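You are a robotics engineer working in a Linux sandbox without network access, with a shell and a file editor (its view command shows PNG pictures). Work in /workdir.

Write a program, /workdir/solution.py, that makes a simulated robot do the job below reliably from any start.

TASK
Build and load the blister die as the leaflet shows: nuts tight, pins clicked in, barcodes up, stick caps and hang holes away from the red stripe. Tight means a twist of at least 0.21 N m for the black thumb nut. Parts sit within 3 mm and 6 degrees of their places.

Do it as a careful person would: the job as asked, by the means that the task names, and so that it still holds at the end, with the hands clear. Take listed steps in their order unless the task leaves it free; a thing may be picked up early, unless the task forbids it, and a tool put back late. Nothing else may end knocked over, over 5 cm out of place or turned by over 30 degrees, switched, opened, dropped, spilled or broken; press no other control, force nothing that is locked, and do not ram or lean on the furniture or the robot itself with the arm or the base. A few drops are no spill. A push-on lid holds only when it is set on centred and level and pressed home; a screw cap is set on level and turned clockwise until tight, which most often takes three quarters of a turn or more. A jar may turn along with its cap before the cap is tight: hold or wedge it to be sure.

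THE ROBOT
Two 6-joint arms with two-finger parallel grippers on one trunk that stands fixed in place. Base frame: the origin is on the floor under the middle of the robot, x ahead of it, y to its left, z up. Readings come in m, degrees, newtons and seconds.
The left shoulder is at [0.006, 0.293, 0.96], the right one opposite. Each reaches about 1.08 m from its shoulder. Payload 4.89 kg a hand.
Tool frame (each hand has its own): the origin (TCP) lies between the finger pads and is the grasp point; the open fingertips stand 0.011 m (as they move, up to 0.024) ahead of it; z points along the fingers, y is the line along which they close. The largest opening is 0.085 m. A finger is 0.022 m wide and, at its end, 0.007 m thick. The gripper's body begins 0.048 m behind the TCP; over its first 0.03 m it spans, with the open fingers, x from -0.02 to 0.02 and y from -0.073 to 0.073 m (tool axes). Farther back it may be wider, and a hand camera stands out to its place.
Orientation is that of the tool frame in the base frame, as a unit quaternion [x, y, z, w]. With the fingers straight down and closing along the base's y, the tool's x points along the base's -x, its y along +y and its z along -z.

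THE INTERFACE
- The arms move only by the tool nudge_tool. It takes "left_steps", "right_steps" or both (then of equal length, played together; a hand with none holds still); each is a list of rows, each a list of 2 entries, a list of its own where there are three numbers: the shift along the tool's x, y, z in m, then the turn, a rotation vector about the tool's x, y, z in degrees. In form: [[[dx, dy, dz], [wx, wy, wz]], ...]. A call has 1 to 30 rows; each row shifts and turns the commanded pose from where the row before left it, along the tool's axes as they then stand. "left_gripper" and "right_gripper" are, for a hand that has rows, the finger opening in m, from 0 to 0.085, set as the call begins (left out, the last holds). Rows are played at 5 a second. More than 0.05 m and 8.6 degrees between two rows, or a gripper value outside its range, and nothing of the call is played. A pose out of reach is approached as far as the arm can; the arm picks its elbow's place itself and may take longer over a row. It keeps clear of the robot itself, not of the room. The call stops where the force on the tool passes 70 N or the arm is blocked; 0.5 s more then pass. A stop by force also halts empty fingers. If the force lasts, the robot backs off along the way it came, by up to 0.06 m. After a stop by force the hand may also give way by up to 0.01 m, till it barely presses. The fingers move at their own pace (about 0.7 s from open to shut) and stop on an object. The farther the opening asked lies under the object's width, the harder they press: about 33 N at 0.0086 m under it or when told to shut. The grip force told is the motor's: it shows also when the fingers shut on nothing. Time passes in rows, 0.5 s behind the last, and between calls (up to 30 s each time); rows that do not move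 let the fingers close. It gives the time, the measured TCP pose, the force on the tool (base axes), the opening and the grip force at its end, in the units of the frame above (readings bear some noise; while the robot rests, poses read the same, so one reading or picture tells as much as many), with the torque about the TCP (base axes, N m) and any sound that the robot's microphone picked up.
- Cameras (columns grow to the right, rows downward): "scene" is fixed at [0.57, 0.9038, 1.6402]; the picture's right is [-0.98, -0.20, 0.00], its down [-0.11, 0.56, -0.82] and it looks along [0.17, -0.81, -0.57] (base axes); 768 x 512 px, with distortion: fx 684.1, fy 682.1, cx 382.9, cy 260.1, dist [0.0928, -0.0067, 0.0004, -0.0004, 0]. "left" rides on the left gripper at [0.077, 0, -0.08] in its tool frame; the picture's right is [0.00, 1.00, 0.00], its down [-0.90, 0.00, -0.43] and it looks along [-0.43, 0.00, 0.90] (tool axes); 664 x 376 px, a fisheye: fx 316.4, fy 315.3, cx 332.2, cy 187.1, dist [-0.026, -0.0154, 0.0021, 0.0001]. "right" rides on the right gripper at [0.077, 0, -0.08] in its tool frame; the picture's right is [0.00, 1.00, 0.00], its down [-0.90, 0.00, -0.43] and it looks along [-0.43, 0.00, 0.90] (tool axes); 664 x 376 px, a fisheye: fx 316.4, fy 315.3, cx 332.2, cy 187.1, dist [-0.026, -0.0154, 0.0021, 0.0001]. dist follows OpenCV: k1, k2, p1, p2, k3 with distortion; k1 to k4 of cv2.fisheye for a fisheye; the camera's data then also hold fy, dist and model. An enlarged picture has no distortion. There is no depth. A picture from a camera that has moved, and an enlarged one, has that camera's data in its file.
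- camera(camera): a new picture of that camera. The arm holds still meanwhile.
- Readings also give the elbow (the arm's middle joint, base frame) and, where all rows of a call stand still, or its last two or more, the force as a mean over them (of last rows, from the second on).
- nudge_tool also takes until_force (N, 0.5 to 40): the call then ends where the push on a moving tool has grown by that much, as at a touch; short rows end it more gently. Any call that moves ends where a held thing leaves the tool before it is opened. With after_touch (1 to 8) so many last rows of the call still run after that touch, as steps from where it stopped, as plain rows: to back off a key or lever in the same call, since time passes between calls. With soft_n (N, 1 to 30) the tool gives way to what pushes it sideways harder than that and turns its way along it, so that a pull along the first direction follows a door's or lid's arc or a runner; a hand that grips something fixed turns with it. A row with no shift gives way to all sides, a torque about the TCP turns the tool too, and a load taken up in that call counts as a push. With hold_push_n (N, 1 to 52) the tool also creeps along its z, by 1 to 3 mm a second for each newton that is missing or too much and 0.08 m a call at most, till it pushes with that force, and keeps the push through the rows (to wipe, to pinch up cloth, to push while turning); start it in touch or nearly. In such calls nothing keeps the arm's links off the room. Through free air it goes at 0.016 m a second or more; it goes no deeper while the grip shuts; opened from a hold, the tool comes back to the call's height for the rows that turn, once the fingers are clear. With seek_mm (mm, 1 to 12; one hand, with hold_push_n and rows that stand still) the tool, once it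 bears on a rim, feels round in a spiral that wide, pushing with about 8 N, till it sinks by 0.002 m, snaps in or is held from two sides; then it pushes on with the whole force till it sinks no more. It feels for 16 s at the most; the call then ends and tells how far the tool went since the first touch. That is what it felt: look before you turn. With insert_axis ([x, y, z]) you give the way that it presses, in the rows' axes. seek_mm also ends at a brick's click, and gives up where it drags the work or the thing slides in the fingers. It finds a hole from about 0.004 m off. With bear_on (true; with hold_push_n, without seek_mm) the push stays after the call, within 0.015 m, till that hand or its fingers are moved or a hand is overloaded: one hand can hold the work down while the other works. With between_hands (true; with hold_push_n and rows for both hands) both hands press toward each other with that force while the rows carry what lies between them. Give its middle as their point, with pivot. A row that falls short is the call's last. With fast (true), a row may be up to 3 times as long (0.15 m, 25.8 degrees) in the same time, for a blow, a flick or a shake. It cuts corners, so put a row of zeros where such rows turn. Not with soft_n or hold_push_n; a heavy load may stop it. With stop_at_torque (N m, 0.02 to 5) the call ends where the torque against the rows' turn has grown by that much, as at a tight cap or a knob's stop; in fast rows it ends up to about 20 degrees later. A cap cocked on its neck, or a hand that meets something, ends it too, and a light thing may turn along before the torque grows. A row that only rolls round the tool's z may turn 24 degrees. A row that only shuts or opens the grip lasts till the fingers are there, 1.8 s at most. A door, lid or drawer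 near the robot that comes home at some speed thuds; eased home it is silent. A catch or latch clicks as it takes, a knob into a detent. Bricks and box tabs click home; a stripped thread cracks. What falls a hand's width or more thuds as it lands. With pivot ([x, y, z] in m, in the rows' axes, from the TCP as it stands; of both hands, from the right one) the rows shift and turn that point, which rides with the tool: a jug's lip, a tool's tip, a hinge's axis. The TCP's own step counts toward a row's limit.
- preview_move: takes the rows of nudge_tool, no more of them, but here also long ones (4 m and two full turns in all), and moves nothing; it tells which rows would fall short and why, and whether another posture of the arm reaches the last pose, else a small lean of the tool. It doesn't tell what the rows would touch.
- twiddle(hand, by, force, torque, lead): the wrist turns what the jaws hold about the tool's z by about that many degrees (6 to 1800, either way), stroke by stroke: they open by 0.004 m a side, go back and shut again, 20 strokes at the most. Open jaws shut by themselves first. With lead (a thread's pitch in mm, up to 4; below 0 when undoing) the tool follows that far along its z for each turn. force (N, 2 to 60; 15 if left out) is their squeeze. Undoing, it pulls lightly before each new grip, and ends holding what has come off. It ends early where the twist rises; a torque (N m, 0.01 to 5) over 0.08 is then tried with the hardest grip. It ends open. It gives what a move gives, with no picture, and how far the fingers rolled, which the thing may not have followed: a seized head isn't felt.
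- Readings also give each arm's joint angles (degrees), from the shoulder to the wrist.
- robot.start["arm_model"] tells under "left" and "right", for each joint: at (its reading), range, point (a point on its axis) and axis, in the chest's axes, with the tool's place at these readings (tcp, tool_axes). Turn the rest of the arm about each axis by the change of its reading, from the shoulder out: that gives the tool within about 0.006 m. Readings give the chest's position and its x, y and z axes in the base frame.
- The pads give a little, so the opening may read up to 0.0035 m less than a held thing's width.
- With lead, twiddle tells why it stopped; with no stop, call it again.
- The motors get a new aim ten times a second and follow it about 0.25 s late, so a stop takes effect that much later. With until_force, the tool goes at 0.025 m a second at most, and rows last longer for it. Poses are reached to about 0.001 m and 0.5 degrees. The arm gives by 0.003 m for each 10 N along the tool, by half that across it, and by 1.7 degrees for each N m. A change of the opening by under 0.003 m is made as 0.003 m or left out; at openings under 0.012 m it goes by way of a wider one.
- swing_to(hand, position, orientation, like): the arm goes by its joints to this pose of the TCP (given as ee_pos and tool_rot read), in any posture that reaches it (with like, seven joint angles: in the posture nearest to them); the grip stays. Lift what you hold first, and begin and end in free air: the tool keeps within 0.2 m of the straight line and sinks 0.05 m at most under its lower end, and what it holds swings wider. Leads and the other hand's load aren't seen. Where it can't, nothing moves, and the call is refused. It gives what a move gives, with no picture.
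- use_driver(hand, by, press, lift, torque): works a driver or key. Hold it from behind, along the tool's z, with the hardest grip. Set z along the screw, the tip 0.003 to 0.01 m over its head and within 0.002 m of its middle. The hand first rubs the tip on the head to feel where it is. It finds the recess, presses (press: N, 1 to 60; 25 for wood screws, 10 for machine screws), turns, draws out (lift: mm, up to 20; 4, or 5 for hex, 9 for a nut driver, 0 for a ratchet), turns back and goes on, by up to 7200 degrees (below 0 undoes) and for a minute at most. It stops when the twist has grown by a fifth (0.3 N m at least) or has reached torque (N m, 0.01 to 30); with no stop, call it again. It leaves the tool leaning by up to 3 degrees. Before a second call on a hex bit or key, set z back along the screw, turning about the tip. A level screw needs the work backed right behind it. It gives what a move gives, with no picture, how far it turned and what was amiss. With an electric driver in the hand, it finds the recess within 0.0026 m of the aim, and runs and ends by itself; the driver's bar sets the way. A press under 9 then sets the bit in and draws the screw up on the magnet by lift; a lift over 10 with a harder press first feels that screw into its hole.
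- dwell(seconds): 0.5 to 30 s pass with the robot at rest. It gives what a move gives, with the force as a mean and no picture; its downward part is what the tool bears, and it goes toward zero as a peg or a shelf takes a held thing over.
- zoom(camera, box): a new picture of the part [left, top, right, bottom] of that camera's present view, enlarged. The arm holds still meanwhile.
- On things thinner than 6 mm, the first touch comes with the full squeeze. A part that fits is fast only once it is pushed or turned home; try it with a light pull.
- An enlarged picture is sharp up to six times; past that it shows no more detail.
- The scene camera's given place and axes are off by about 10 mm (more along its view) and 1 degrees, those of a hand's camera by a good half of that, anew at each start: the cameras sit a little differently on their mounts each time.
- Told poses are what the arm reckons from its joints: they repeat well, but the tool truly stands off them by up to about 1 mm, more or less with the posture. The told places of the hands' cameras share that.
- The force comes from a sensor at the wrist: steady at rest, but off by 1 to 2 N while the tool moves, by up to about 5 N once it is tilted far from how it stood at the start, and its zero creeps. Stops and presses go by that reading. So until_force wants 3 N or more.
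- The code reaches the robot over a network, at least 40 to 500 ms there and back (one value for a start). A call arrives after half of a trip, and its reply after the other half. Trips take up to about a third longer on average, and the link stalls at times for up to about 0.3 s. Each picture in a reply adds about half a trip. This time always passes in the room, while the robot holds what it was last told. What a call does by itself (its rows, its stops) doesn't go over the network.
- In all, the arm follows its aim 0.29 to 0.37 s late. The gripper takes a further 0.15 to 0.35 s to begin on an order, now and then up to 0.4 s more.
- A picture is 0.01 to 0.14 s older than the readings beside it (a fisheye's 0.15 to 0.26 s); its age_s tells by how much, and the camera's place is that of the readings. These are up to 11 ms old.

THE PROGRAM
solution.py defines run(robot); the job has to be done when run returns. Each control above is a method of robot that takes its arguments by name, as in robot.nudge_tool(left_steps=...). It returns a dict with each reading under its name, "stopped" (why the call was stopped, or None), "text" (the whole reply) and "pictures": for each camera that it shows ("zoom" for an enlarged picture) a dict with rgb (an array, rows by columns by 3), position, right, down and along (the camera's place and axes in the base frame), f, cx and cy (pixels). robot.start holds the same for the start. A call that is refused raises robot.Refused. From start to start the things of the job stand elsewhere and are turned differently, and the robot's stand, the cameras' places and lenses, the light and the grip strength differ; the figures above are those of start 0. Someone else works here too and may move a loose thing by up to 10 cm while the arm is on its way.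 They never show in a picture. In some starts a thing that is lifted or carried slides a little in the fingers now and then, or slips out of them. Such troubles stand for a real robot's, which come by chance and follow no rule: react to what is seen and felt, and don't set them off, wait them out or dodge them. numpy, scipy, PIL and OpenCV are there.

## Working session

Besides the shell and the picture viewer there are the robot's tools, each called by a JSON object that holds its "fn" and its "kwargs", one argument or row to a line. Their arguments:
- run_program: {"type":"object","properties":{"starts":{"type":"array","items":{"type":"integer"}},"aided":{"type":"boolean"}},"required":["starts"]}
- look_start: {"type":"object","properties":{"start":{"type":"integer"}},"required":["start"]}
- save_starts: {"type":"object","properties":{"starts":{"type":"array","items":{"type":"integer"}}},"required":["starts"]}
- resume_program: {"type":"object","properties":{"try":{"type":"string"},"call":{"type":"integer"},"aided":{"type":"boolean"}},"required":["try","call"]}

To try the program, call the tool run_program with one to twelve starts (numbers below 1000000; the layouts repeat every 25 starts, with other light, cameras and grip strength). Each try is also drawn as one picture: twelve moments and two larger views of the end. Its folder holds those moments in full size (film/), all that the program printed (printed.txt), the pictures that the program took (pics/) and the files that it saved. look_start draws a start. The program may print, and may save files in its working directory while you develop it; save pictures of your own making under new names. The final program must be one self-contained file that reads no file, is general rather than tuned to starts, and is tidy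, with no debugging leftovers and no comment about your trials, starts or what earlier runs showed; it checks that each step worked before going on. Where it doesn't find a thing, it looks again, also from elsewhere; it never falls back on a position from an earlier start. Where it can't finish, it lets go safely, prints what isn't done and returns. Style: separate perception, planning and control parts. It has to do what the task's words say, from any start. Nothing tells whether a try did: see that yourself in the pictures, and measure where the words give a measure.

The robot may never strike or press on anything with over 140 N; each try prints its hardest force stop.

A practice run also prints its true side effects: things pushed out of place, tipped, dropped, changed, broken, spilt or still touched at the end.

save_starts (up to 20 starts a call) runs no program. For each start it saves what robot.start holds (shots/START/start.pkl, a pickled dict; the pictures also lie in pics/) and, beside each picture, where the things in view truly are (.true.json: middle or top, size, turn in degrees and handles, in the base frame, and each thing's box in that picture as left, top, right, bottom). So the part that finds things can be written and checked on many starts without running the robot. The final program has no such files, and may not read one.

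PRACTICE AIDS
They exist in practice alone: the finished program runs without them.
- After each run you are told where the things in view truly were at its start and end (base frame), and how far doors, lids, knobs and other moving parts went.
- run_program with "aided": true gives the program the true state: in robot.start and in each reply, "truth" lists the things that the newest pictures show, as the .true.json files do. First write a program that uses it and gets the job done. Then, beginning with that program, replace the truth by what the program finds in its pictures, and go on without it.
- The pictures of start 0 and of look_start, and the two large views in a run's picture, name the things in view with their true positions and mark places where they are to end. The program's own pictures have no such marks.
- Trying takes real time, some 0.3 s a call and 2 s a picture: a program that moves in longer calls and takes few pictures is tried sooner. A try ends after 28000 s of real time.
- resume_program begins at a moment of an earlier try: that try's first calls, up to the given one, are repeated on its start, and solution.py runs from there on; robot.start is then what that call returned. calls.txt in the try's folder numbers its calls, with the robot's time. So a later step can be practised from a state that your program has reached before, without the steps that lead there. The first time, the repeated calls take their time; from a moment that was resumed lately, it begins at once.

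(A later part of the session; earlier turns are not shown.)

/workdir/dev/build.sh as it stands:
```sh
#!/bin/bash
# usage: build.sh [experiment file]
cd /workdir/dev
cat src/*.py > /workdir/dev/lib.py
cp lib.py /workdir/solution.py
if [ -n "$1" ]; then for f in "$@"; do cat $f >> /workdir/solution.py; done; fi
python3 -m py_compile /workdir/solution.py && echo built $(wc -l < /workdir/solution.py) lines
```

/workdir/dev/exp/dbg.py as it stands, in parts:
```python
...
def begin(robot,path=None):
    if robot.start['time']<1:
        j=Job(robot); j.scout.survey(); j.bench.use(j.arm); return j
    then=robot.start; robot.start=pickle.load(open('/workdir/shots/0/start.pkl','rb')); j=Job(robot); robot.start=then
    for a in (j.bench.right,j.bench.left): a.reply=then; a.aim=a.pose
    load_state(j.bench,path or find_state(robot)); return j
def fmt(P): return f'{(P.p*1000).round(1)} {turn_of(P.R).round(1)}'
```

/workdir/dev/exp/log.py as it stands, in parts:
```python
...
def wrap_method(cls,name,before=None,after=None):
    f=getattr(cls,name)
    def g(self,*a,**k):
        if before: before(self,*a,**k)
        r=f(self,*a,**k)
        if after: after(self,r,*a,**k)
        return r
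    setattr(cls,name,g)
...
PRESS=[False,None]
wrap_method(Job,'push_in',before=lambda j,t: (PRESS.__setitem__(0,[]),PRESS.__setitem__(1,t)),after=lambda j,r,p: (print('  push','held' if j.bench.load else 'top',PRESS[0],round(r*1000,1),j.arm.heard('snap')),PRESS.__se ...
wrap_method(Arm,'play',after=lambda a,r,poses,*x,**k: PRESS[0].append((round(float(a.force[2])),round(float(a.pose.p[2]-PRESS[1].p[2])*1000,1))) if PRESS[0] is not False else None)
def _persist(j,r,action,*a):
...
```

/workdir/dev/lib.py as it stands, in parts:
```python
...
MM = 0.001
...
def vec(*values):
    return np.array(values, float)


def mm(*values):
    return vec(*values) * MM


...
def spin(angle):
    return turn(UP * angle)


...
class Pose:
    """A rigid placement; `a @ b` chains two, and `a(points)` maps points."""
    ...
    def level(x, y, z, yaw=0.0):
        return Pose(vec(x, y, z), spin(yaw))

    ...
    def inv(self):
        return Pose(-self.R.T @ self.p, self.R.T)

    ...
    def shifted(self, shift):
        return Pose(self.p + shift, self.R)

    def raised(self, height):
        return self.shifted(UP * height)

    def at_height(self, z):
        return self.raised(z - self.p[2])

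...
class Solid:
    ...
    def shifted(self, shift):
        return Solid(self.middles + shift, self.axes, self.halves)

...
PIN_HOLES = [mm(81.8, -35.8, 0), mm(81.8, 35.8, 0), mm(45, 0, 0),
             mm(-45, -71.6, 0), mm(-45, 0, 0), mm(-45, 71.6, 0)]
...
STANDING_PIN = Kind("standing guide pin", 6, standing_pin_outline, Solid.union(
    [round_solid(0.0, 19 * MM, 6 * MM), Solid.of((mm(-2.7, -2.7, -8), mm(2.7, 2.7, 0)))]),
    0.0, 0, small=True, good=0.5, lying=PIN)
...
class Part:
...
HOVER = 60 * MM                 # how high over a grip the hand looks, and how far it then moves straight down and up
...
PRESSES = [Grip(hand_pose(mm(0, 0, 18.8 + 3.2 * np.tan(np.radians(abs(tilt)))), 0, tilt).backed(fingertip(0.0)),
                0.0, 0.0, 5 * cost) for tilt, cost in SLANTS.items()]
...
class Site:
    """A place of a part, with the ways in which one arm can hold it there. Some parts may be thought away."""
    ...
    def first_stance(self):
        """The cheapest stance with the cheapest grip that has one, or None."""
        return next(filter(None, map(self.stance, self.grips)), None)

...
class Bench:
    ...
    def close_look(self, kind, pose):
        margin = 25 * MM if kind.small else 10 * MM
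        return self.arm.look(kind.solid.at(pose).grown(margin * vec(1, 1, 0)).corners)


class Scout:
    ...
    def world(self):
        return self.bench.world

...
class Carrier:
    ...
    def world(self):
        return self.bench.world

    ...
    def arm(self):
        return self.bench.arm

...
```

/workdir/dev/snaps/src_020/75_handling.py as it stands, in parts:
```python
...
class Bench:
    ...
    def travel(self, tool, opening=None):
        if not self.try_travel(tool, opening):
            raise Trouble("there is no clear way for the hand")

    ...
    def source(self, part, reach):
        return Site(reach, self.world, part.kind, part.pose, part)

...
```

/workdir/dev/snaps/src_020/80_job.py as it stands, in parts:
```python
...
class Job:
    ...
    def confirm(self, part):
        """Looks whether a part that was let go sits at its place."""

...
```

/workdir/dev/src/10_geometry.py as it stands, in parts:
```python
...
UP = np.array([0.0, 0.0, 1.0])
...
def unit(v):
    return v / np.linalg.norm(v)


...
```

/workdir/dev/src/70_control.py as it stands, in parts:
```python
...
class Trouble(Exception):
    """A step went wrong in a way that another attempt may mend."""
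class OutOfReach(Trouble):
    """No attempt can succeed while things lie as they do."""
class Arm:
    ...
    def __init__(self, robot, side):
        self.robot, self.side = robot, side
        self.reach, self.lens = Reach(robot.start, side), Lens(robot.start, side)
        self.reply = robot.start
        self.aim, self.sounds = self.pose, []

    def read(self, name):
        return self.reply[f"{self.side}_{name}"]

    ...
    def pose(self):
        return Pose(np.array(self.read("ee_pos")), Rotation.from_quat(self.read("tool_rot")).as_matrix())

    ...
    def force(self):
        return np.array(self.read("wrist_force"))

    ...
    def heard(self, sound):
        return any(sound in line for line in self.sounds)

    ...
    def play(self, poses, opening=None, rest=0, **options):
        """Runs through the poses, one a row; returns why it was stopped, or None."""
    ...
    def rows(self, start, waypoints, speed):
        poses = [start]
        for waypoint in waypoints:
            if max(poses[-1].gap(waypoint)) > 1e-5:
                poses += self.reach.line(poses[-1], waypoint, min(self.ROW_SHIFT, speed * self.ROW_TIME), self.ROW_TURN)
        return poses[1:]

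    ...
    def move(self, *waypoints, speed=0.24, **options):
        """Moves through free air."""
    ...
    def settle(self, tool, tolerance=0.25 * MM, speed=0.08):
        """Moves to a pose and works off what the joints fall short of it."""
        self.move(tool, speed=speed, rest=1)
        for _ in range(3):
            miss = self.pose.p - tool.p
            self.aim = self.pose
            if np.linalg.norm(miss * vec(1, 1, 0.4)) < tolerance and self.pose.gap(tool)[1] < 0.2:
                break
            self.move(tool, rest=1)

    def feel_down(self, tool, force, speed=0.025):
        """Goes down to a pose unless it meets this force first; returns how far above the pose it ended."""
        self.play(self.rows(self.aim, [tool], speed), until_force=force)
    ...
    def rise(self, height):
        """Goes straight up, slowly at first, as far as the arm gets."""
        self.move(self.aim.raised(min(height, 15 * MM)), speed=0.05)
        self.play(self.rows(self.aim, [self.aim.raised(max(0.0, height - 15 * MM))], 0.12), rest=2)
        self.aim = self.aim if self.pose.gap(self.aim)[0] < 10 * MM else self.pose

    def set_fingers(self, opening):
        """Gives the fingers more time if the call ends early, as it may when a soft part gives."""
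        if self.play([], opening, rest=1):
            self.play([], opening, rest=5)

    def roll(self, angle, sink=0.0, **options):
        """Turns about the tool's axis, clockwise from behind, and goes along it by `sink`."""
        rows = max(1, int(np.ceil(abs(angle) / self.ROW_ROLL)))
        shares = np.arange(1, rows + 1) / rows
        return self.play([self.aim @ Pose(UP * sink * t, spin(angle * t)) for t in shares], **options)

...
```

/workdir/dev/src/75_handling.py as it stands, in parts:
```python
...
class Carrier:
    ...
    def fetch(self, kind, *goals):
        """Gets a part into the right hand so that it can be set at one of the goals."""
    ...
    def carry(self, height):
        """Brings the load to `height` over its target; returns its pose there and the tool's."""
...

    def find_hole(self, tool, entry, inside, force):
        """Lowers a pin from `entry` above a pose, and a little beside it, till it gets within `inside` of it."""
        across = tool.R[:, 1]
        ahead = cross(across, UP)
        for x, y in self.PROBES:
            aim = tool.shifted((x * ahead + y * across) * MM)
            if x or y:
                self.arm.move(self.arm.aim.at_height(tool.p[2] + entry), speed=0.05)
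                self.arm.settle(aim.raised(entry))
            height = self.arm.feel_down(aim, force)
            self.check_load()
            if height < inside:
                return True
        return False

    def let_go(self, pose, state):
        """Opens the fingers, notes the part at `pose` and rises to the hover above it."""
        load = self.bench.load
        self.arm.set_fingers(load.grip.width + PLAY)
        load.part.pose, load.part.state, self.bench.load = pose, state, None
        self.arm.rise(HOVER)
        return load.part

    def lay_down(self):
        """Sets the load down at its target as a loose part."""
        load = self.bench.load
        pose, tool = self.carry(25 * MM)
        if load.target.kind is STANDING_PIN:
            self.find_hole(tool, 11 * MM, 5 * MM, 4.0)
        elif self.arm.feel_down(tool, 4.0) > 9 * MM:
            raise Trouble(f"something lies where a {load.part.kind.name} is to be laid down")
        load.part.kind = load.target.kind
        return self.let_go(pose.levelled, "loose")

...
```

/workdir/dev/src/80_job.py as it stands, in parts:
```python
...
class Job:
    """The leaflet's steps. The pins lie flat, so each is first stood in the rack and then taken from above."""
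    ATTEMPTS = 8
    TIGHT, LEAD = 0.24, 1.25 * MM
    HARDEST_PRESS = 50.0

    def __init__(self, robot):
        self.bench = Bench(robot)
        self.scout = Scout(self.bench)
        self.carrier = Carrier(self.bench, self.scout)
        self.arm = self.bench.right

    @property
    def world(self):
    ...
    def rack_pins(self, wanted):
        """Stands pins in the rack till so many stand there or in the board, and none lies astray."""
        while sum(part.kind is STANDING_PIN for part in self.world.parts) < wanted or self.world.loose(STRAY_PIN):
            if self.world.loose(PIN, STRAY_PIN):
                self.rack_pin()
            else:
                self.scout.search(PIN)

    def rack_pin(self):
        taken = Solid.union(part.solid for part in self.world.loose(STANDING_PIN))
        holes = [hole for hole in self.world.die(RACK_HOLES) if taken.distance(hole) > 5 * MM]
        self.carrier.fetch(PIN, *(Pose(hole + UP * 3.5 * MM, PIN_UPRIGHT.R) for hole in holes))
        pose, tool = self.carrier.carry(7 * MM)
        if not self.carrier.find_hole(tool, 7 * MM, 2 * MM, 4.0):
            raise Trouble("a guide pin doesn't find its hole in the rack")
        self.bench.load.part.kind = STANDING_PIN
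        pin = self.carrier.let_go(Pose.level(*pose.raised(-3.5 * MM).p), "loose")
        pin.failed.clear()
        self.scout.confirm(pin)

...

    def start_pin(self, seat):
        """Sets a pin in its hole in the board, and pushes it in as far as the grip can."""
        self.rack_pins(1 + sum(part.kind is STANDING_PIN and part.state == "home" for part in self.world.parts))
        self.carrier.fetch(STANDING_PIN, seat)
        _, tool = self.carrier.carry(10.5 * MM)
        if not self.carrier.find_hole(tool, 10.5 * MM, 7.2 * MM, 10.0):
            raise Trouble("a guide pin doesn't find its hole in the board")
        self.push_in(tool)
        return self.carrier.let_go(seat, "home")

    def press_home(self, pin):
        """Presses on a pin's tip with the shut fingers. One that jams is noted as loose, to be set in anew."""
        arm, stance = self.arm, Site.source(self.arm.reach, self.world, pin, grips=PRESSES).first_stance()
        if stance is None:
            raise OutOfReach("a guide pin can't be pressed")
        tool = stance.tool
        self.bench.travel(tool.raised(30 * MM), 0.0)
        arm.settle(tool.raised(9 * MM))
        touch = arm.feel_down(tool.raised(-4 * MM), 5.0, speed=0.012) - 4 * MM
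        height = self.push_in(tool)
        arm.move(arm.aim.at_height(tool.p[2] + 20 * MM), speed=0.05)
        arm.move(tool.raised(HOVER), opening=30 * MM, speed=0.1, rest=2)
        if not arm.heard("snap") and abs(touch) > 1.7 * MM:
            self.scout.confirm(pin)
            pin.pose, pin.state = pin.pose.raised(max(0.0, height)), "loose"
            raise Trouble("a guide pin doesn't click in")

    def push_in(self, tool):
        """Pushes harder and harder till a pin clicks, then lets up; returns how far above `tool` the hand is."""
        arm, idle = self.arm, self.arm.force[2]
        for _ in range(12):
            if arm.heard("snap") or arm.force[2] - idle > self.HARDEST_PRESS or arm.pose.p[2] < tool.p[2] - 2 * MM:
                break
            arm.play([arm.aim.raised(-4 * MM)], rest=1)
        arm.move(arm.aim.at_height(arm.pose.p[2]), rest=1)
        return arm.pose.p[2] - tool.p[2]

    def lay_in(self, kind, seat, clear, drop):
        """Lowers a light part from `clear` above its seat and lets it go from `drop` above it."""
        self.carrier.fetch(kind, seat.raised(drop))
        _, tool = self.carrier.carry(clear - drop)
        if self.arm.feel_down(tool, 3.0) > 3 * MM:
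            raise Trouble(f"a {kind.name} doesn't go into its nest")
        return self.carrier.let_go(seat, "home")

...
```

View /workdir/out/a.png

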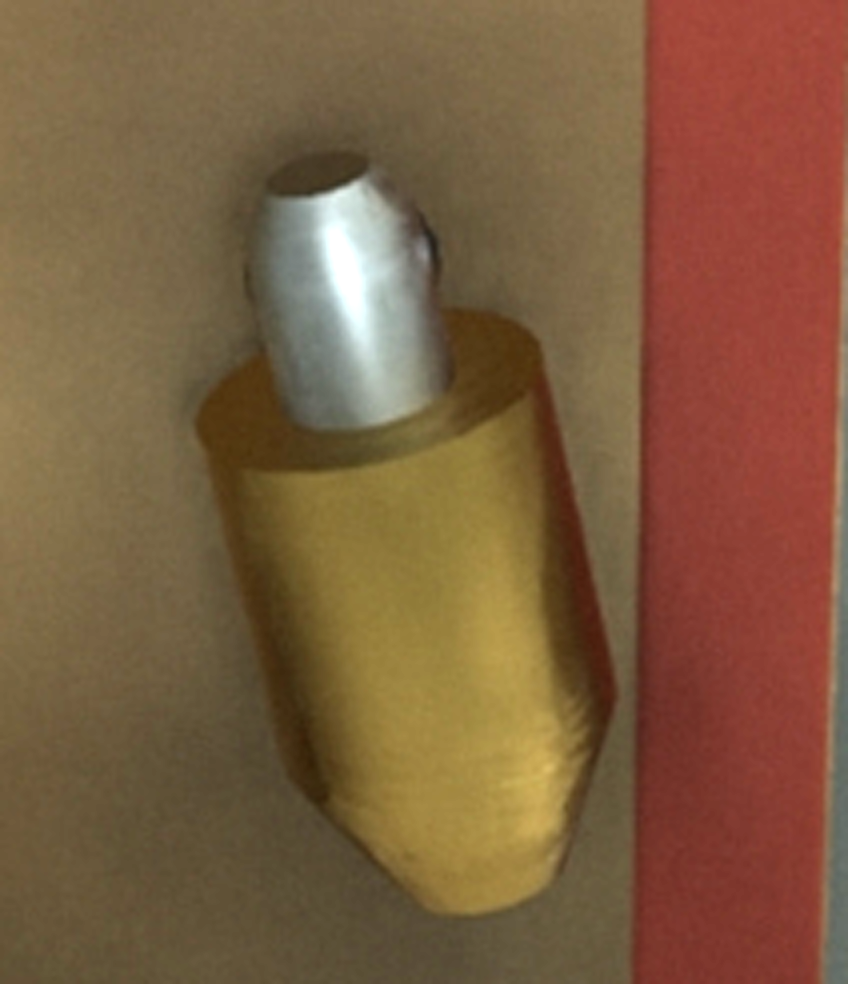

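```bash
cd /workdir/dev; ls ../runs/025_start63/*.st | tr '\n' ' '; cat > exp/p1.py <<'E'

def P(*a): _print(*a)
def probe(arm, tool, tag, limit=12, aims=(7,5.5,4,2,0,-2,-4,-6)):
    arm.move(arm.aim.at_height(tool.p[2]+9.5*MM), speed=0.05)
    arm.settle(tool.raised(9.5*MM), 0.15*MM)
    arm.play([],rest=3); f0=arm.force; t0=np.array(arm.read('ft_torque')); out=[]
    for h in aims:
        arm.play([arm.aim.at_height(tool.p[2]+h*MM)], rest=3)
        f=arm.force-f0; d=(arm.pose.p-BASE[0].p)*1000
        out.append(f"{d[2]:.1f}:({d[0]:.1f},{d[1]:.1f})[{f[0]:.1f} {f[1]:.1f} {f[2]:.1f}]")
        if f[2]>limit or arm.heard('snap'): break
    P(tag, ' '.join(out), arm.heard('snap'))
BASE=[None]
def run(robot):
    j=begin(robot,'/workdir/runs/025_start63/t1092.st'); arm=j.arm
    seat=j.seat(PIN_HOLES[3],34)
    tool=arm.pose.raised(-10.5*MM); BASE[0]=tool
    P('tool vs seat',fmt(seat.inv@tool), 'die yaw', j.world.die.yaw)
    probe(arm,tool,'0')
    for dx,dy in ((0.8,0),(-0.8,0),(0,0.8),(0,-0.8)):
        probe(arm,tool.shifted(mm(dx,dy,0)),f'{dx},{dy}',limit=8)
        if arm.heard('snap'): return
    for tw in (22,45,67,90):
        probe(arm,tool@Pose(vec(0,0,0),spin(tw)),f'tw{tw}',limit=8)
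        if arm.heard('snap'): return
E
./build.sh exp/dbg.py exp/log.py exp/p1.py
```

```text
../runs/025_start63/survey.st ../runs/025_start63/t0108.st ../runs/025_start63/t0170.st ../runs/025_start63/t0214.st ../runs/025_start63/t0252.st ../runs/025_start63/t0301.st ../runs/025_start63/t0418.st ../runs/025_start63/t0503.st ../runs/025_start63/t0544.st ../runs/025_start63/t0585.st ../runs/025_start63/t0624.st ../runs/025_start63/t0792.st ../runs/025_start63/t0964.st ../runs/025_start63/t1007.st ../runs/025_start63/t1049.st ../runs/025_start63/t1092.st ../runs/025_start63/t1870.st ../runs/025_start63/t1875.st built 2381 lines
```

{"fn": "resume_program", "kwargs": {
  "try": "025_start63",
  "call": 620
}}

```text
start 63: the program ran to its end; ended at 1268 s after 87 calls; force stops 0; side effects: wj die pin2 is still touched; picture: runs/026_start63/film.png
truly, at the start (base frame, m): nest board middle [0.862, 0.14, 0.765], turned -100.0 degrees; riser bar middle [0.649, 0.167, 0.752], turned 5.0 degrees; trial blister middle [0.664, -0.415, 0.755], turned -76.0 degrees; trial glue stick middle [0.677, -0.74, 0.752], turned 38.0 degrees; trial card middle [0.853, -0.403, 0.758], turned -80.0 degrees; riser bar middle [0.701, 0.025, 0.752], turned -5.0 degrees; trial blister middle [0.629, -0.551, 0.755], turned 164.0 degrees; trial glue stick middle [0.796, -0.642, 0.752], turned -19.0 degrees; trial card middle [0.82, -0.517, 0.758], turned -77.0 degrees; guide pin middle [0.912, -0.143, 0.746], turned 60.0 degrees; guide pin middle [0.601, -0.003, 0.746], turned 72.0 degrees; guide pin middle [0.933, -0.035, 0.746], turned -101.0 degrees; guide pin middle [0.916, -0.271, 0.746], turned -85.0 degrees; guide pin middle [0.711, -0.52, 0.746],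 turned -83.0 degrees; guide pin middle [0.851, -0.055, 0.746], turned 80.0 degrees; black thumb nut middle [0.705, 0.154, 0.748], turned 136.0 degrees
truly, at the end (base frame, m): nest board middle [0.811, -0.2, 0.781], turned -90.0 degrees; riser bar middle [0.805, -0.304, 0.764], turned -90.0 degrees; trial blister middle [0.664, -0.415, 0.755], turned -76.0 degrees; trial glue stick middle [0.677, -0.74, 0.752], turned 38.0 degrees; trial card middle [0.853, -0.403, 0.758], turned -80.0 degrees; riser bar middle [0.805, -0.096, 0.764], turned -90.0 degrees; trial blister middle [0.629, -0.551, 0.755], turned 164.0 degrees; trial glue stick middle [0.796, -0.642, 0.752], turned -19.0 degrees; trial card middle [0.82, -0.517, 0.758], turned -77.0 degrees; guide pin middle [0.887, -0.165, 0.792], turned 144.0 degrees; guide pin middle [0.76, -0.272, 0.798], turned 59.0 degrees; guide pin middle [0.649, -0.216, 0.758], turned 144.0 degrees; guide pin middle [0.65, -0.108, 0.758], turned 97.0 degrees; guide pin middle [0.887, -0.236, 0.792], turned -15.0 degrees; guide pin middle [0.85, -0.2, 0.792], turned 153.0 degrees; black thumb nut middle [0.805, -0.304, 0.794], turned 107.0 degrees
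tool vs seat [ 0.5 -0.7 27.6] [  0.5 179.8   0.4] die yaw -0.2717124028234114
0 7.0:(1.0,0.1)[0.4 0.4 0.1] 6.8:(1.1,0.1)[-0.5 0.2 4.3] 6.8:(1.1,0.1)[-1.1 -0.2 6.7] 6.8:(1.1,0.1)[-2.3 0.0 11.3] 6.8:(1.1,0.1)[-3.7 -0.4 15.2] False
0.8,0 6.9:(1.5,-0.2)[-0.1 0.4 -0.6] 6.9:(1.6,-0.2)[0.7 0.4 2.1] 6.8:(1.6,-0.2)[-1.0 0.3 6.5] 6.8:(1.6,-0.2)[-2.1 0.5 10.8] False
-0.8,0 7.5:(-0.4,0.1)[-1.2 2.6 2.2] 6.3:(-0.5,0.5)[-0.6 1.5 3.8] 5.8:(-0.7,0.3)[0.2 2.8 6.0] 5.3:(-0.6,0.5)[-2.3 0.7 8.3] False
0,0.8 7.3:(-0.5,0.7)[-1.7 -0.3 1.9] 6.3:(-0.3,0.7)[-2.3 -2.3 3.2] 6.1:(-0.4,0.6)[-1.7 -0.3 4.3] 5.1:(-0.3,0.7)[-3.3 -0.6 9.2] False
0,-0.8 7.3:(0.0,-0.8)[-0.4 0.7 0.5] 6.3:(-0.2,0.2)[-1.4 3.0 3.2] 5.9:(-0.1,0.2)[-2.2 3.7 4.2] 5.3:(0.0,0.3)[-3.1 3.3 7.2] 5.0:(0.0,0.3)[-4.1 3.3 10.5] False
tw22 7.2:(-0.1,0.0)[-0.2 -0.2 0.6] 6.8:(-0.1,0.0)[0.7 -0.7 2.3] 5.9:(-0.2,-0.1)[-0.1 -0.4 5.1] 5.3:(-0.3,0.0)[-0.8 -0.8 8.1] False
tw45 7.0:(-0.5,-0.2)[-1.6 -0.2 0.5] 6.5:(-0.4,-0.1)[-3.2 -1.9 3.8] 5.9:(-0.2,-0.1)[-3.5 -1.8 4.3] 5.4:(-0.5,-0.2)[-2.8 -0.4 6.7] 5.1:(-0.4,-0.1)[-4.8 -2.4 10.2] False
tw67 7.0:(-0.6,-0.2)[-1.5 -0.9 1.3] 6.5:(-0.7,-0.4)[-3.1 0.2 3.6] 6.0:(-0.4,-0.5)[-5.4 -1.7 6.2] 5.1:(-0.7,-0.4)[-4.9 0.4 8.5] False
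tw90 7.2:(-1.1,-0.2)[-1.3 -2.7 0.0] 7.1:(-1.1,-0.1)[-2.2 -2.6 1.7] 6.1:(-1.0,-0.6)[-3.3 -2.9 4.2] 5.2:(-1.1,-0.3)[-3.8 -3.0 6.8] 5.0:(-1.1,-0.3)[-4.6 -3.2 10.2] False
```

```bash
cd /workdir/dev; grep -h -A7 "^take standing" ../runs/020_start55/log.txt | grep "feel" | cut -c1-120 | head -20; cat > exp/p2.py <<'E'

def P(*a): _print(*a)
BASE=[None]
def row(arm,f0):
    f=arm.force-f0; d=(arm.pose.p-BASE[0].p)*1000; a=(arm.aim.p-BASE[0].p)*1000
    return f"{d[2]:.1f}({d[0]:.1f},{d[1]:.1f})[{f[0]:.1f} {f[1]:.1f} {f[2]:.0f}]"
def trial(arm, tool, tag, ff, gain, limit=21, step=3):
    arm.sounds.clear()
    arm.settle(tool.raised(9.5*MM), 0.15*MM)
    arm.play([],rest=3); f0=arm.force; out=[]
    radial=unit((tool.p-vec(0,-0.293,0))*vec(1,1,0))
    arm.play([arm.aim.raised(-3*MM)],rest=2); out.append(row(arm,f0))
    for n in range(12):
        f=arm.force-f0
        arm.play([arm.aim.shifted(-UP*step*MM - radial*ff*step*MM + f*vec(1,1,0)*gain*MM)], rest=2)
        out.append(row(arm,f0))
        if (arm.force-f0)[2]>limit or arm.heard('snap') or arm.pose.p[2]<tool.p[2]+1*MM: break
    P(tag, ' '.join(out), arm.heard('snap'), 'aim',((arm.aim.p-tool.p)*1000).round(1))
    arm.move(arm.pose,rest=1); out=[]
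    for n in range(10):
        arm.play([arm.aim.raised(3*MM)],rest=1); out.append(row(arm,f0))
        if arm.pose.p[2]>tool.p[2]+9*MM: break
    P('   pull',' '.join(out), arm.opening)
def run(robot):
    j=begin(robot,'/workdir/runs/025_start63/t1092.st'); arm=j.arm
    tool=arm.pose.raised(-10.5*MM); BASE[0]=tool
    arm.move(tool.raised(15*MM))
    trial(arm,tool,'ff.2 g.25',0.2,0.25)
    trial(arm,tool,'ff0 g.3',0.0,0.3)
    trial(arm,tool,'ff.25 g0',0.25,0.0)
    j.bench.close_look(STANDING_PIN,j.seat(PIN_HOLES[3],44))
E
grep -n "^def " src/10_geometry.py | tr '\n' ' '; ./build.sh exp/dbg.py exp/log.py exp/p2.py
```

```text
  feel t=1065.5 d=[-0.3 -0.1  0.5] r=[-0.1 -0.  -0.2] w=17.6 g=0.1 F=[ 0.2 -0.1  1. ]
  feel t=1080.2 d=[ 0.  -0.2  5.9] r=[-0.1  0.2 -0. ] w=12.0 g=51.4 F=[0.5 0.5 0.6]
  feel t=1094.4 d=[ 2.4  0.  14. ] r=[-0.1 -0.3 -0. ] w=0.0 g=40.9 F=[-0.6 -0.2  3.3]
  feel t=1110.8 d=[0.  0.4 0.1] r=[ 0.  -0.1  0. ] w=17.9 g=0.1 F=[0.  0.4 0.7]
  feel t=1125.6 d=[ 0.1 -0.3  5.8] r=[-0.   0.2 -0. ] w=11.5 g=50.7 F=[-2.7 -0.2  9.4]
  feel t=1139.2 d=[ 1.2  0.2 13.8] r=[-0.2 -1.  -0. ] w=0.0 g=41.0 F=[-2.3 -1.  23.5]
  feel t=1153.2 d=[-0.   0.2 -0.7] r=[0.  0.1 0. ] w=17.9 g=0.1 F=[0.2 0.2 0.6]
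  feel t=1168.0 d=[-0.2 -0.3  4.9] r=[ 0.2 -0.2 -0. ] w=12.0 g=50.5 F=[-4.  -0.9  8.6]
  feel t=1181.8 d=[ 0.8  0.3 13.5] r=[ 0.  -0.6 -0. ] w=0.0 g=41.5 F=[-3.9 -1.9 24.3]
  feel t=1198.0 d=[ 0.4 -0.4 -0.2] r=[-0.   0.5 -0.4] w=17.9 g=0.1 F=[0.1 0.2 0.3]
  feel t=1212.8 d=[ 0.7 -0.   6. ] r=[ 0.  -0.1  0.3] w=11.5 g=51.0 F=[-0.1 -0.2  1.1]
  feel t=1226.6 d=[ 2.4 -0.  18. ] r=[ 0.  -0.6  0.1] w=0.0 g=41.7 F=[-1.1  0.2  3. ]
  feel t=1242.0 d=[0.3 0.1 0.1] r=[0. 0. 0.] w=17.9 g=0.0 F=[-0.3  0.2  0.5]
  feel t=1256.2 d=[0.9 0.2 4.5] r=[-0.2 -0.  -0. ] w=12.0 g=50.7 F=[-0.5 -1.6  8.5]
  feel t=1270.4 d=[ 1.9 -0.  13.7] r=[ 0.2 -0.7 -0. ] w=0.0 g=41.4 F=[-4.7 -0.1 28.8]
  feel t=1286.2 d=[-0.5  0.3  0.1] r=[ 0.1 -0.5  0. ] w=17.9 g=0.0 F=[0.  0.2 0.5]
  feel t=1300.7 d=[ 0.  -0.3  5.4] r=[ 0.4 -0.2 -0.1] w=11.5 g=51.0 F=[-2.1 -0.1  9.8]
  feel t=1314.5 d=[ 1.2 -0.4 13.8] r=[ 0.5 -0.4  0. ] w=0.0 g=41.5 F=[-5.7  0.1 28.8]
12:def vec(*values): 16:def mm(*values): 20:def unit(v): 24:def cross(a, b): 28:def wrap(angle, period=360.0): 32:def heading(angle): 36:def bearing(v): 40:def turn(rotvec): 44:def turn_of(R): 48:def spin(angle): 101:def hand_pose(p, yaw=0.0, tilt=0.0): 106:def box_corners(low, high): 187:def fingertip(opening): 195:def hand_boxes(opening, margin=0.0): built 2387 lines
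```

{"fn": "resume_program", "kwargs": {
  "try": "025_start63",
  "call": 620
}}

```text
start 63: the program ran to its end; ended at 1194 s after 46 calls; force stops 0; side effects: wj die pin2 is still touched; picture: runs/027_start63/film.png
truly, at the start (base frame, m): nest board middle [0.862, 0.14, 0.765], turned -100.0 degrees; riser bar middle [0.649, 0.167, 0.752], turned 5.0 degrees; trial blister middle [0.664, -0.415, 0.755], turned -76.0 degrees; trial glue stick middle [0.677, -0.74, 0.752], turned 38.0 degrees; trial card middle [0.853, -0.403, 0.758], turned -80.0 degrees; riser bar middle [0.701, 0.025, 0.752], turned -5.0 degrees; trial blister middle [0.629, -0.551, 0.755], turned 164.0 degrees; trial glue stick middle [0.796, -0.642, 0.752], turned -19.0 degrees; trial card middle [0.82, -0.517, 0.758], turned -77.0 degrees; guide pin middle [0.912, -0.143, 0.746], turned 60.0 degrees; guide pin middle [0.601, -0.003, 0.746], turned 72.0 degrees; guide pin middle [0.933, -0.035, 0.746], turned -101.0 degrees; guide pin middle [0.916, -0.271, 0.746], turned -85.0 degrees; guide pin middle [0.711, -0.52, 0.746], turned -83.0 degrees; guide pin middle [0.851, -0.055, 0.746], turned 80.0 degrees; black thumb nut middle [0.705, 0.154, 0.748], turned 136.0 degrees
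truly, at the end (base frame, m): nest board middle [0.811, -0.2, 0.781], turned -90.0 degrees; riser bar middle [0.805, -0.304, 0.764], turned -90.0 degrees; trial blister middle [0.664, -0.415, 0.755], turned -76.0 degrees; trial glue stick middle [0.677, -0.74, 0.752], turned 38.0 degrees; trial card middle [0.853, -0.403, 0.758], turned -80.0 degrees; riser bar middle [0.805, -0.096, 0.764], turned -90.0 degrees; trial blister middle [0.629, -0.551, 0.755], turned 164.0 degrees; trial glue stick middle [0.796, -0.642, 0.752], turned -19.0 degrees; trial card middle [0.82, -0.517, 0.758], turned -77.0 degrees; guide pin middle [0.887, -0.165, 0.792], turned 144.0 degrees; guide pin middle [0.76, -0.271, 0.805], turned 147.0 degrees; guide pin middle [0.649, -0.216, 0.758], turned 144.0 degrees; guide pin middle [0.65, -0.108, 0.758], turned 97.0 degrees; guide pin middle [0.887, -0.236, 0.792], turned -15.0 degrees; guide pin middle [0.85, -0.2, 0.792], turned 153.0 degrees; black thumb nut middle [0.805, -0.304, 0.794], turned 107.0 degrees
ff.2 g.25 7.0(0.4,0.6)[0.9 -0.7 1] 6.0(0.3,0.5)[-0.1 -0.6 5] 5.2(0.0,0.6)[1.9 0.5 8] 4.7(-0.1,0.6)[1.5 0.1 14] 3.3(0.0,0.6)[-0.3 -0.1 18] 2.8(0.1,0.6)[1.5 -0.9 22] False aim [-2.  -0.3 -8.5]
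   pull 2.8(0.1,0.7)[1.0 -2.9 -5] 9.4(0.4,0.9)[0.6 -0.7 -0] 0.0121
ff0 g.3 7.1(0.7,0.5)[1.4 1.1 2] 6.2(0.5,0.6)[0.0 0.8 5] 5.0(0.4,0.7)[-1.7 0.7 10] 4.6(0.3,0.8)[-1.1 -0.6 15] 3.4(0.4,0.7)[-1.6 -0.4 17] 2.6(0.8,0.7)[-2.2 -0.5 22] False aim [-0.9  0.5 -8.5]
   pull 6.9(1.0,0.6)[-1.8 0.3 1] 9.1(0.7,0.8)[0.0 -0.3 -0] 0.0121
ff.25 g0 7.3(0.1,-0.3)[-0.3 0.0 1] 6.0(0.4,0.3)[2.8 -0.3 5] 4.9(0.0,0.5)[4.1 -0.3 8] 4.4(0.0,0.5)[2.7 -0.1 13] 3.9(0.2,0.5)[4.8 1.0 17] 3.0(-0.1,0.5)[6.0 0.0 20] 1.2(-0.9,0.5)[3.1 -0.2 23] False aim [ -4.5  -0.1 -11.5]
   pull 2.2(-0.9,0.3)[0.2 0.5 -5] 7.5(-1.2,0.7)[-0.5 0.4 -0] 10.7(-1.1,0.5)[-0.5 0.6 0] 0.0115
```

```bash
cd /workdir/dev; cat > exp/p3.py <<'E'

def P(*a): _print(*a)
BASE=[None]
def row(arm,f0,base=None):
    base=base or BASE[0]
    f=arm.force-f0; d=(arm.pose.p-base.p)*1000
    return f"{d[2]:.1f}({d[0]:.1f},{d[1]:.1f})[{f[0]:.1f} {f[1]:.1f} {f[2]:.0f}]"
def trial(arm, tool, tag, ff=0.15, gain=0.25, limit=17, step=3, twist=0):
    arm.sounds.clear()
    arm.move(arm.aim.at_height(tool.p[2]+12*MM)); arm.settle(tool.raised(9.5*MM), 0.15*MM)
    arm.play([],rest=3); f0=arm.force; out=[]
    radial=unit((tool.p-vec(0,-0.293,0))*vec(1,1,0))
    arm.play([arm.aim.raised(-3*MM)],rest=2); out.append(row(arm,f0))
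    for n in range(12):
        f=arm.force-f0
        arm.play([arm.aim.shifted(-UP*step*MM - radial*ff*step*MM + f*vec(1,1,0)*gain*MM)], rest=2)
        out.append(row(arm,f0))
        if (arm.force-f0)[2]>limit or arm.heard('snap') or arm.pose.p[2]<tool.p[2]+1*MM: break
    for n in range(twist):
        if arm.heard('snap'): break
        arm.roll(15,rest=2); out.append('T'+row(arm,f0)+f"{arm.twist:.2f}")
    P(tag, ' '.join(out), arm.heard('snap'))
    arm.move(arm.pose,rest=1); out=[]
    for n in range(10):
        arm.play([arm.aim.raised(3*MM)],rest=1); out.append(row(arm,f0))
        if arm.pose.p[2]>tool.p[2]+9*MM: break
    P('   pull',' '.join(out), arm.opening)
def run(robot):
    j=begin(robot,'/workdir/runs/025_start63/t1092.st'); arm=j.arm
    tool=arm.pose.raised(-10.5*MM).shifted(mm(0,0.5,0)); BASE[0]=tool
    for tw in (0,23,45,68,90):
        trial(arm,tool@Pose(vec(0,0,0),spin(tw)),f'tw{tw}')
        if arm.heard('snap'): break
    trial(arm,tool,'twisting',twist=6)
E
./build.sh exp/dbg.py exp/log.py exp/p3.py
```

```text
built 2390 lines
```

{"fn": "resume_program", "kwargs": {
  "try": "025_start63",
  "call": 620
}}

```text
start 63: the program ran to its end; ended at 1272 s after 93 calls; force stops 0; side effects: wj die pin2 is still touched; picture: runs/028_start63/film.png
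truly, at the start (base frame, m): nest board middle [0.862, 0.14, 0.765], turned -100.0 degrees; riser bar middle [0.649, 0.167, 0.752], turned 5.0 degrees; trial blister middle [0.664, -0.415, 0.755], turned -76.0 degrees; trial glue stick middle [0.677, -0.74, 0.752], turned 38.0 degrees; trial card middle [0.853, -0.403, 0.758], turned -80.0 degrees; riser bar middle [0.701, 0.025, 0.752], turned -5.0 degrees; trial blister middle [0.629, -0.551, 0.755], turned 164.0 degrees; trial glue stick middle [0.796, -0.642, 0.752], turned -19.0 degrees; trial card middle [0.82, -0.517, 0.758], turned -77.0 degrees; guide pin middle [0.912, -0.143, 0.746], turned 60.0 degrees; guide pin middle [0.601, -0.003, 0.746], turned 72.0 degrees; guide pin middle [0.933, -0.035, 0.746], turned -101.0 degrees; guide pin middle [0.916, -0.271, 0.746], turned -85.0 degrees; guide pin middle [0.711, -0.52, 0.746], turned -83.0 degrees; guide pin middle [0.851, -0.055, 0.746], turned 80.0 degrees; black thumb nut middle [0.705, 0.154, 0.748], turned 136.0 degrees
truly, at the end (base frame, m): nest board middle [0.811, -0.2, 0.781], turned -90.0 degrees; riser bar middle [0.805, -0.304, 0.764], turned -90.0 degrees; trial blister middle [0.664, -0.415, 0.755], turned -76.0 degrees; trial glue stick middle [0.677, -0.74, 0.752], turned 38.0 degrees; trial card middle [0.853, -0.403, 0.758], turned -80.0 degrees; riser bar middle [0.805, -0.096, 0.764], turned -90.0 degrees; trial blister middle [0.629, -0.551, 0.755], turned 164.0 degrees; trial glue stick middle [0.796, -0.642, 0.752], turned -19.0 degrees; trial card middle [0.82, -0.517, 0.758], turned -77.0 degrees; guide pin middle [0.887, -0.165, 0.792], turned 144.0 degrees; guide pin middle [0.759, -0.272, 0.804], turned 89.0 degrees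; guide pin middle [0.649, -0.216, 0.758], turned 144.0 degrees; guide pin middle [0.65, -0.108, 0.758], turned 97.0 degrees; guide pin middle [0.887, -0.236, 0.792], turned -15.0 degrees; guide pin middle [0.85, -0.2, 0.792], turned 153.0 degrees; black thumb nut middle [0.805, -0.304, 0.794], turned 107.0 degrees
tw0 7.1(0.3,0.2)[-0.6 -0.3 1] 6.3(-0.3,0.2)[2.0 0.9 4] 5.3(0.1,0.1)[-0.3 -0.9 9] 4.8(0.0,0.0)[-0.2 0.5 14] 3.3(-0.2,0.0)[-1.5 0.3 18] False
   pull 5.8(-0.1,0.1)[-1.6 0.1 1] 9.7(-0.2,-0.1)[-0.4 -0.3 0] 0.0121
tw23 6.6(0.4,-0.4)[-0.2 -1.3 3] 6.0(-0.1,-0.3)[1.6 -1.5 6] 5.0(-0.1,-0.5)[-0.8 1.5 11] 4.5(-0.2,-0.3)[-1.2 -2.4 16] 3.5(-0.4,-0.5)[-0.9 0.4 19] False
   pull 6.5(-0.1,-0.4)[-1.1 0.0 3] 9.2(-0.2,-0.6)[-0.5 -0.5 0] 0.0121
tw45 6.8(-0.1,-1.1)[-0.9 -1.6 2] 5.7(-0.1,-1.1)[-1.6 -0.5 6] 5.2(-0.7,-1.0)[1.2 0.4 9] 4.7(-0.7,-1.0)[0.3 0.6 15] 3.5(-0.7,-1.0)[-0.3 0.2 18] False
   pull 4.4(-0.8,-1.0)[1.3 0.4 -6] 9.0(-0.6,-1.2)[0.8 -0.2 -2] 12.0(-0.7,-1.1)[0.1 0.0 -1] 0.0121
tw68 6.7(-0.4,-1.0)[-2.1 -2.0 3] 6.0(-0.7,-0.9)[0.4 -1.8 6] 5.1(-0.7,-1.4)[1.2 0.3 10] 4.6(-0.7,-1.4)[0.1 0.2 15] 3.2(-0.7,-1.2)[-1.1 0.3 19] False
   pull 4.5(-0.8,-1.2)[-1.5 -0.2 0] 9.0(-0.7,-1.1)[0.2 0.0 0] 11.8(-0.7,-1.3)[-0.1 -0.4 0] 0.0121
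tw90 7.1(-0.9,-0.3)[-4.4 -1.1 4] 5.6(-1.1,-0.4)[-2.4 0.3 6] 4.9(-1.5,-0.4)[-0.7 -0.7 9] 4.5(-1.7,-0.5)[1.9 0.2 13] 3.4(-1.2,-0.5)[1.3 0.4 17] False
   pull 6.8(-1.6,-0.6)[-1.1 -0.4 0] 8.8(-1.5,-0.5)[-0.2 0.3 -0] 11.8(-1.6,-0.5)[-0.1 0.7 0] 0.0121
twisting 6.9(-0.4,-0.3)[1.0 1.9 3] 5.5(-0.6,-0.3)[-0.7 0.2 6] 5.0(-0.6,-0.3)[-1.8 0.4 11] 4.5(-0.7,-0.4)[-0.4 0.7 16] 3.2(-0.8,0.0)[2.1 0.8 18] T2.5(-0.7,-0.1)[1.2 -1.2 18]0.02 T2.0(-0.8,-0.2)[0.8 -0.9 16]0.01 T0.4(-1.1,-0.5)[-0.8 -0.3 15]0.02 T-0.4(-1.2,-0.5)[1.9 -1.6 12]0.02 True
   pull -0.4(-1.2,-0.6)[2.9 3.1 -3] -0.4(-1.2,-0.6)[4.5 3.5 -9] -0.3(-1.3,-0.7)[5.9 3.4 -15] 10.9(-1.4,-1.4)[-0.2 0.3 0] 0.0121
```

```bash
cd /workdir/dev; python3 - <<'E'
import re
p='src/80_job.py'; s=open(p).read()
a=s.index('    def start_pin(self, seat):'); b=s.index('    def lay_in(')
s=s[:a]+'''    def start_pin(self, seat):
        """Sets a pin in its hole in the board, and works it in as far as the grip can."""
        self.rack_pins(1 + sum(part.kind is STANDING_PIN and part.state == "home" for part in self.world.parts))
        self.carrier.fetch(STANDING_PIN, seat)
        _, tool = self.carrier.carry(10.5 * MM)
        if not self.carrier.find_hole(tool, 10.5 * MM, 7.2 * MM):
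            raise Trouble("a guide pin doesn't find its hole in the board")
        self.work_in(seat, tool, 20.0)
        return self.carrier.let_go(seat, "home")

    def press_home(self, pin):
        """Presses on a pin's tip with the shut fingers. One that jams is noted as loose, to be set in anew."""
        arm, stance = self.arm, Site.source(self.arm.reach, self.world, pin, grips=PRESSES).first_stance()
        if stance is None:
            raise OutOfReach("a guide pin can't be pressed")
        tool = stance.tool
        self.bench.travel(tool.raised(30 * MM), 0.0)
        arm.settle(tool.raised(9 * MM))
        touch = arm.feel_down(tool.raised(-4 * MM), 4.0, speed=0.012) - 4 * MM
        height = self.work_in(pin.pose, tool, 45.0)
        arm.move(arm.aim.at_height(tool.p[2] + 20 * MM), speed=0.05)
        arm.move(tool.raised(HOVER), opening=30 * MM, speed=0.1, rest=2)
        if not arm.heard("snap") and abs(touch) > 1.2 * MM:
            self.scout.confirm(pin)
            pin.pose, pin.state = pin.pose.raised(max(0.0, height)), "loose"
            raise Trouble("a guide pin doesn't click in")

    def work_in(self, seat, tool, hardest):
        """Pushes a pin harder and harder till it clicks; returns how far above `tool` the hand ends.

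        Twisting to and fro takes most of the friction off the push. The arm bends sideways as it pushes, which
        would cock the pin, so its aim follows the side force."""
        arm, grip = self.arm, Pose.level(*seat.p).inv @ tool
        place = (arm.aim @ grip.inv).p
        for push, angle in zip(np.linspace(10.0, hardest, 12), cycle((20, -20))):
            if arm.heard("snap") or arm.pose.p[2] < tool.p[2] - 2.5 * MM:
                break
            place = place + np.clip((arm.force - arm.idle - UP * push) * self.GIVE, -6 * MM, 6 * MM)
            arm.play(arm.rows(arm.aim, [Pose.level(*place, angle) @ grip], 0.1), rest=2)
        arm.move(arm.pose, rest=1)
        return arm.pose.p[2] - tool.p[2]

'''+s[b:]
s=s.replace("    HARDEST_PRESS = 50.0\n","    GIVE = mm(0.25, 0.25, 0.6)  # how far the arm's aim is moved for each newton that is to change\n")
s=s.replace("find_hole(tool, 7 * MM, 2 * MM, 4.0)","find_hole(tool, 7 * MM, 2 * MM)")
open(p,'w').write(s)
p='src/75_handling.py'; s=open(p).read()
s=s.replace("def find_hole(self, tool, entry, inside, force):","def find_hole(self, tool, entry, inside):").replace("height = self.arm.feel_down(aim, force)","height = self.arm.feel_down(aim, 4.0, speed=0.015)").replace("self.find_hole(tool, 11 * MM, 5 * MM, 4.0)","self.find_hole(tool, 11 * MM, 5 * MM)")
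open(p,'w').write(s)
p='src/70_control.py'; s=open(p).read()
s=s.replace("        self.aim, self.sounds = self.pose, []\n","        self.aim, self.idle, self.sounds = self.pose, self.force, []\n")
s=s.replace('''        """Moves to a pose and works off what the joints fall short of it."""''','''        """Moves to a pose, works off what the joints fall short of it, and notes the force read in free air."""''')
s=s.replace('''            self.move(tool, rest=1)

    def feel_down''','''            self.move(tool, rest=1)
        self.idle = self.force

    def feel_down''')
open(p,'w').write(s)
p='exp/log.py'; s=open(p).read()
s=s.replace("wrap_method(Job,'push_in',before=lambda j,t: (PRESS.__setitem__(0,[]),PRESS.__setitem__(1,t)),after=lambda j,r,p: (print('  push','held' if j.bench.load else 'top',PRESS[0],","wrap_method(Job,'work_in',before=lambda j,s,t,h: (PRESS.__setitem__(0,[]),PRESS.__setitem__(1,t)),after=lambda j,r,*p: (print('  push','held' if p[2]<30 else 'top',' '.join(PRESS[0]),")
s=s.replace("PRESS[0].append((round(float(a.force[2])),round(float(a.pose.p[2]-PRESS[1].p[2])*1000,1)))","PRESS[0].append('%.1f[%.0f %.0f %.0f]'%((a.pose.p[2]-PRESS[1].p[2])*1000,*(a.force-a.idle)))")
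open(p,'w').write(s)
E
cat src/00_header.py; sed -i 's/^from itertools import \(.*\)$/from itertools import cycle, \1/' src/00_header.py; grep itertools src/00_header.py
cat > exp/p4.py <<'E'

_p=print
def print(*a,**k):
    _p(*a,**k)
    if a and str(a[0]).startswith(('  push','  feel','>')): _print(*[str(x)[:200] for x in a])
def run(robot):
    j=begin(robot,'/workdir/runs/025_start63/t1092.st'); arm=j.arm
    seat=j.seat(PIN_HOLES[3],34)
    tool0=arm.pose.raised(-10.5*MM)
    pin=Part(STANDING_PIN,seat,state='home')
    j.world.parts=[p for p in j.world.parts if not (p.kind is STANDING_PIN and np.linalg.norm(p.pose.p-j.world.die(mm(-156,-52,0)))<0.01)]+[pin]
    def regrip(h):
        arm.set_fingers(18*MM); arm.settle(tool0.raised(h)); arm.set_fingers(0.8*MM)
    def pull():
        arm.move(arm.aim.raised(22*MM),speed=0.03,rest=1); arm.settle(tool0.raised(10.5*MM)); arm.sounds.clear()
    for n,(dx,dy) in enumerate(((0,0),(0.8,0),(-0.8,0.5))):
        tool=tool0.shifted(mm(dx,dy,0)); arm.settle(tool.raised(10.5*MM))
        arm.feel_down(tool,4.0,speed=0.015)
        j.work_in(seat,tool,20.0)
        if not arm.heard('snap'): return
        regrip(0); pull()
    for n in range(2):
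        arm.feel_down(tool0,4.0+4*n,speed=0.015)
        arm.set_fingers(18*MM); arm.rise(HOVER)
        j.press_home(pin); print('>',arm.heard('snap'))
        arm.move(tool0.raised(30*MM),opening=18*MM); regrip(0); pull()
E
./build.sh exp/dbg.py exp/log.py exp/p4.py
```

```text
"""Builds and loads the blister die.

The file has five parts: geometry, perception, planning, control and the job.
Lengths are in metres and angles in degrees, in the robot's base frame.
"""
from contextlib import suppress
from copy import copy
from dataclasses import dataclass, field, replace
from itertools import count, islice, product

import cv2
import numpy as np
from scipy import ndimage
from scipy.spatial.transform import Rotation

from itertools import cycle, count, islice, product
built 2388 lines
```

{"fn": "resume_program", "kwargs": {
  "try": "025_start63",
  "call": 620
}}

```text
start 63: the program ran to its end; ended at 1361 s after 133 calls; force stops 0; side effects: wj die pin2 is still touched; picture: runs/029_start63/film.png
truly, at the start (base frame, m): nest board middle [0.862, 0.14, 0.765], turned -100.0 degrees; riser bar middle [0.649, 0.167, 0.752], turned 5.0 degrees; trial blister middle [0.664, -0.415, 0.755], turned -76.0 degrees; trial glue stick middle [0.677, -0.74, 0.752], turned 38.0 degrees; trial card middle [0.853, -0.403, 0.758], turned -80.0 degrees; riser bar middle [0.701, 0.025, 0.752], turned -5.0 degrees; trial blister middle [0.629, -0.551, 0.755], turned 164.0 degrees; trial glue stick middle [0.796, -0.642, 0.752], turned -19.0 degrees; trial card middle [0.82, -0.517, 0.758], turned -77.0 degrees; guide pin middle [0.912, -0.143, 0.746], turned 60.0 degrees; guide pin middle [0.601, -0.003, 0.746], turned 72.0 degrees; guide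 pin middle [0.933, -0.035, 0.746], turned -101.0 degrees; guide pin middle [0.916, -0.271, 0.746], turned -85.0 degrees; guide pin middle [0.711, -0.52, 0.746], turned -83.0 degrees; guide pin middle [0.851, -0.055, 0.746], turned 80.0 degrees; black thumb nut middle [0.705, 0.154, 0.748], turned 136.0 degrees
truly, at the end (base frame, m): nest board middle [0.811, -0.2, 0.781], turned -90.0 degrees; riser bar middle [0.805, -0.304, 0.764], turned -90.0 degrees; trial blister middle [0.664, -0.415, 0.755], turned -76.0 degrees; trial glue stick middle [0.677, -0.74, 0.752], turned 38.0 degrees; trial card middle [0.853, -0.403, 0.758], turned -80.0 degrees; riser bar middle [0.805, -0.096, 0.764], turned -90.0 degrees; trial blister middle [0.629, -0.551, 0.755], turned 164.0 degrees; trial glue stick middle [0.796, -0.642, 0.752], turned -19.0 degrees; trial card middle [0.82, -0.517, 0.758], turned -77.0 degrees; guide pin middle [0.887, -0.165, 0.792], turned 144.0 degrees; guide pin middle [0.76, -0.272, 0.802], turned -174.0 degrees; guide pin middle [0.649, -0.216, 0.758], turned 144.0 degrees; guide pin middle [0.65, -0.108, 0.758], turned 97.0 degrees; guide pin middle [0.887, -0.236, 0.792], turned -15.0 degrees; guide pin middle [0.85, -0.2, 0.792], turned 153.0 degrees; black thumb nut middle [0.805, -0.304, 0.794], turned 107.0 degrees
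  feel t=1125.4 d=[-0.1  0.1  5.7] r=[0. 0. 0.] w=12.1 g=46.8 F=[0.7 0.2 0.5]
  push held 4.9[-2 0 10] 4.6[-0 -1 9] 3.3[-2 2 11] 2.7[-1 -1 13] 2.3[0 2 12] 1.5[4 0 11] -1.0[-2 -1 13] -1.0[0 -0 -2] -1.0 True
  feel t=1169.0 d=[0.3 0.2 8.2] r=[-0.2 -0.1 -0.1] w=11.5 g=47.2 F=[0.  0.4 0.3]
  push held 8.2[-2 -3 13] 8.0[1 2 8] 6.0[-2 1 9] 5.1[1 -0 12] 4.4[-0 -0 10] 3.7[-0 1 15] 2.2[-3 0 12] 0.4[2 2 13] 0.4[2 3 2] 0.4 True
  feel t=1215.8 d=[-0.1 -0.2  7.3] r=[0.1 0.3 0.1] w=12.1 g=46.9 F=[ 1.  -0.3  0.9]
  push held 5.0[-3 -1 8] 4.5[-1 -2 10] 3.7[-3 0 11] 3.3[2 1 10] 2.9[0 -2 15] 1.8[2 -1 10] -0.4[-2 2 14] -0.4[3 -1 2] -0.4 True
  feel t=1253.7 d=[0.1 0.3 5.9] r=[-0.1  0.1 -0.1] w=11.5 g=47.2 F=[-0.1  0.6  0.9]
  feel t=1269.0 d=[ 0.4  0.1 10.3] r=[ 0.1 -0.1  0. ] w=0.0 g=37.9 F=[0.8 0.6 0.9]
  push top 5.8[-0 -1 9] 5.4[-1 -0 12] 4.0[0 -1 14] 3.6[-1 -2 20] 0.0[-1 2 16] 0.3[0 2 1] 0.3 True
> True
  feel t=1306.8 d=[0.6 0.2 5.8] r=[-0.2  0.1 -0. ] w=12.1 g=46.9 F=[1.2 0.3 0.8]
  feel t=1322.2 d=[-0.5  0.5 10.3] r=[0.  0.  0.2] w=0.0 g=36.8 F=[0.2 0.  1.6]
  push top 5.8[-1 -0 10] 5.3[-1 -1 12] 4.0[-0 -0 15] 3.5[-1 -0 19] 2.8[-0 -2 21] -0.3[-0 -0 20] 0.0[-0 0 0] 0.0 True
> True
```

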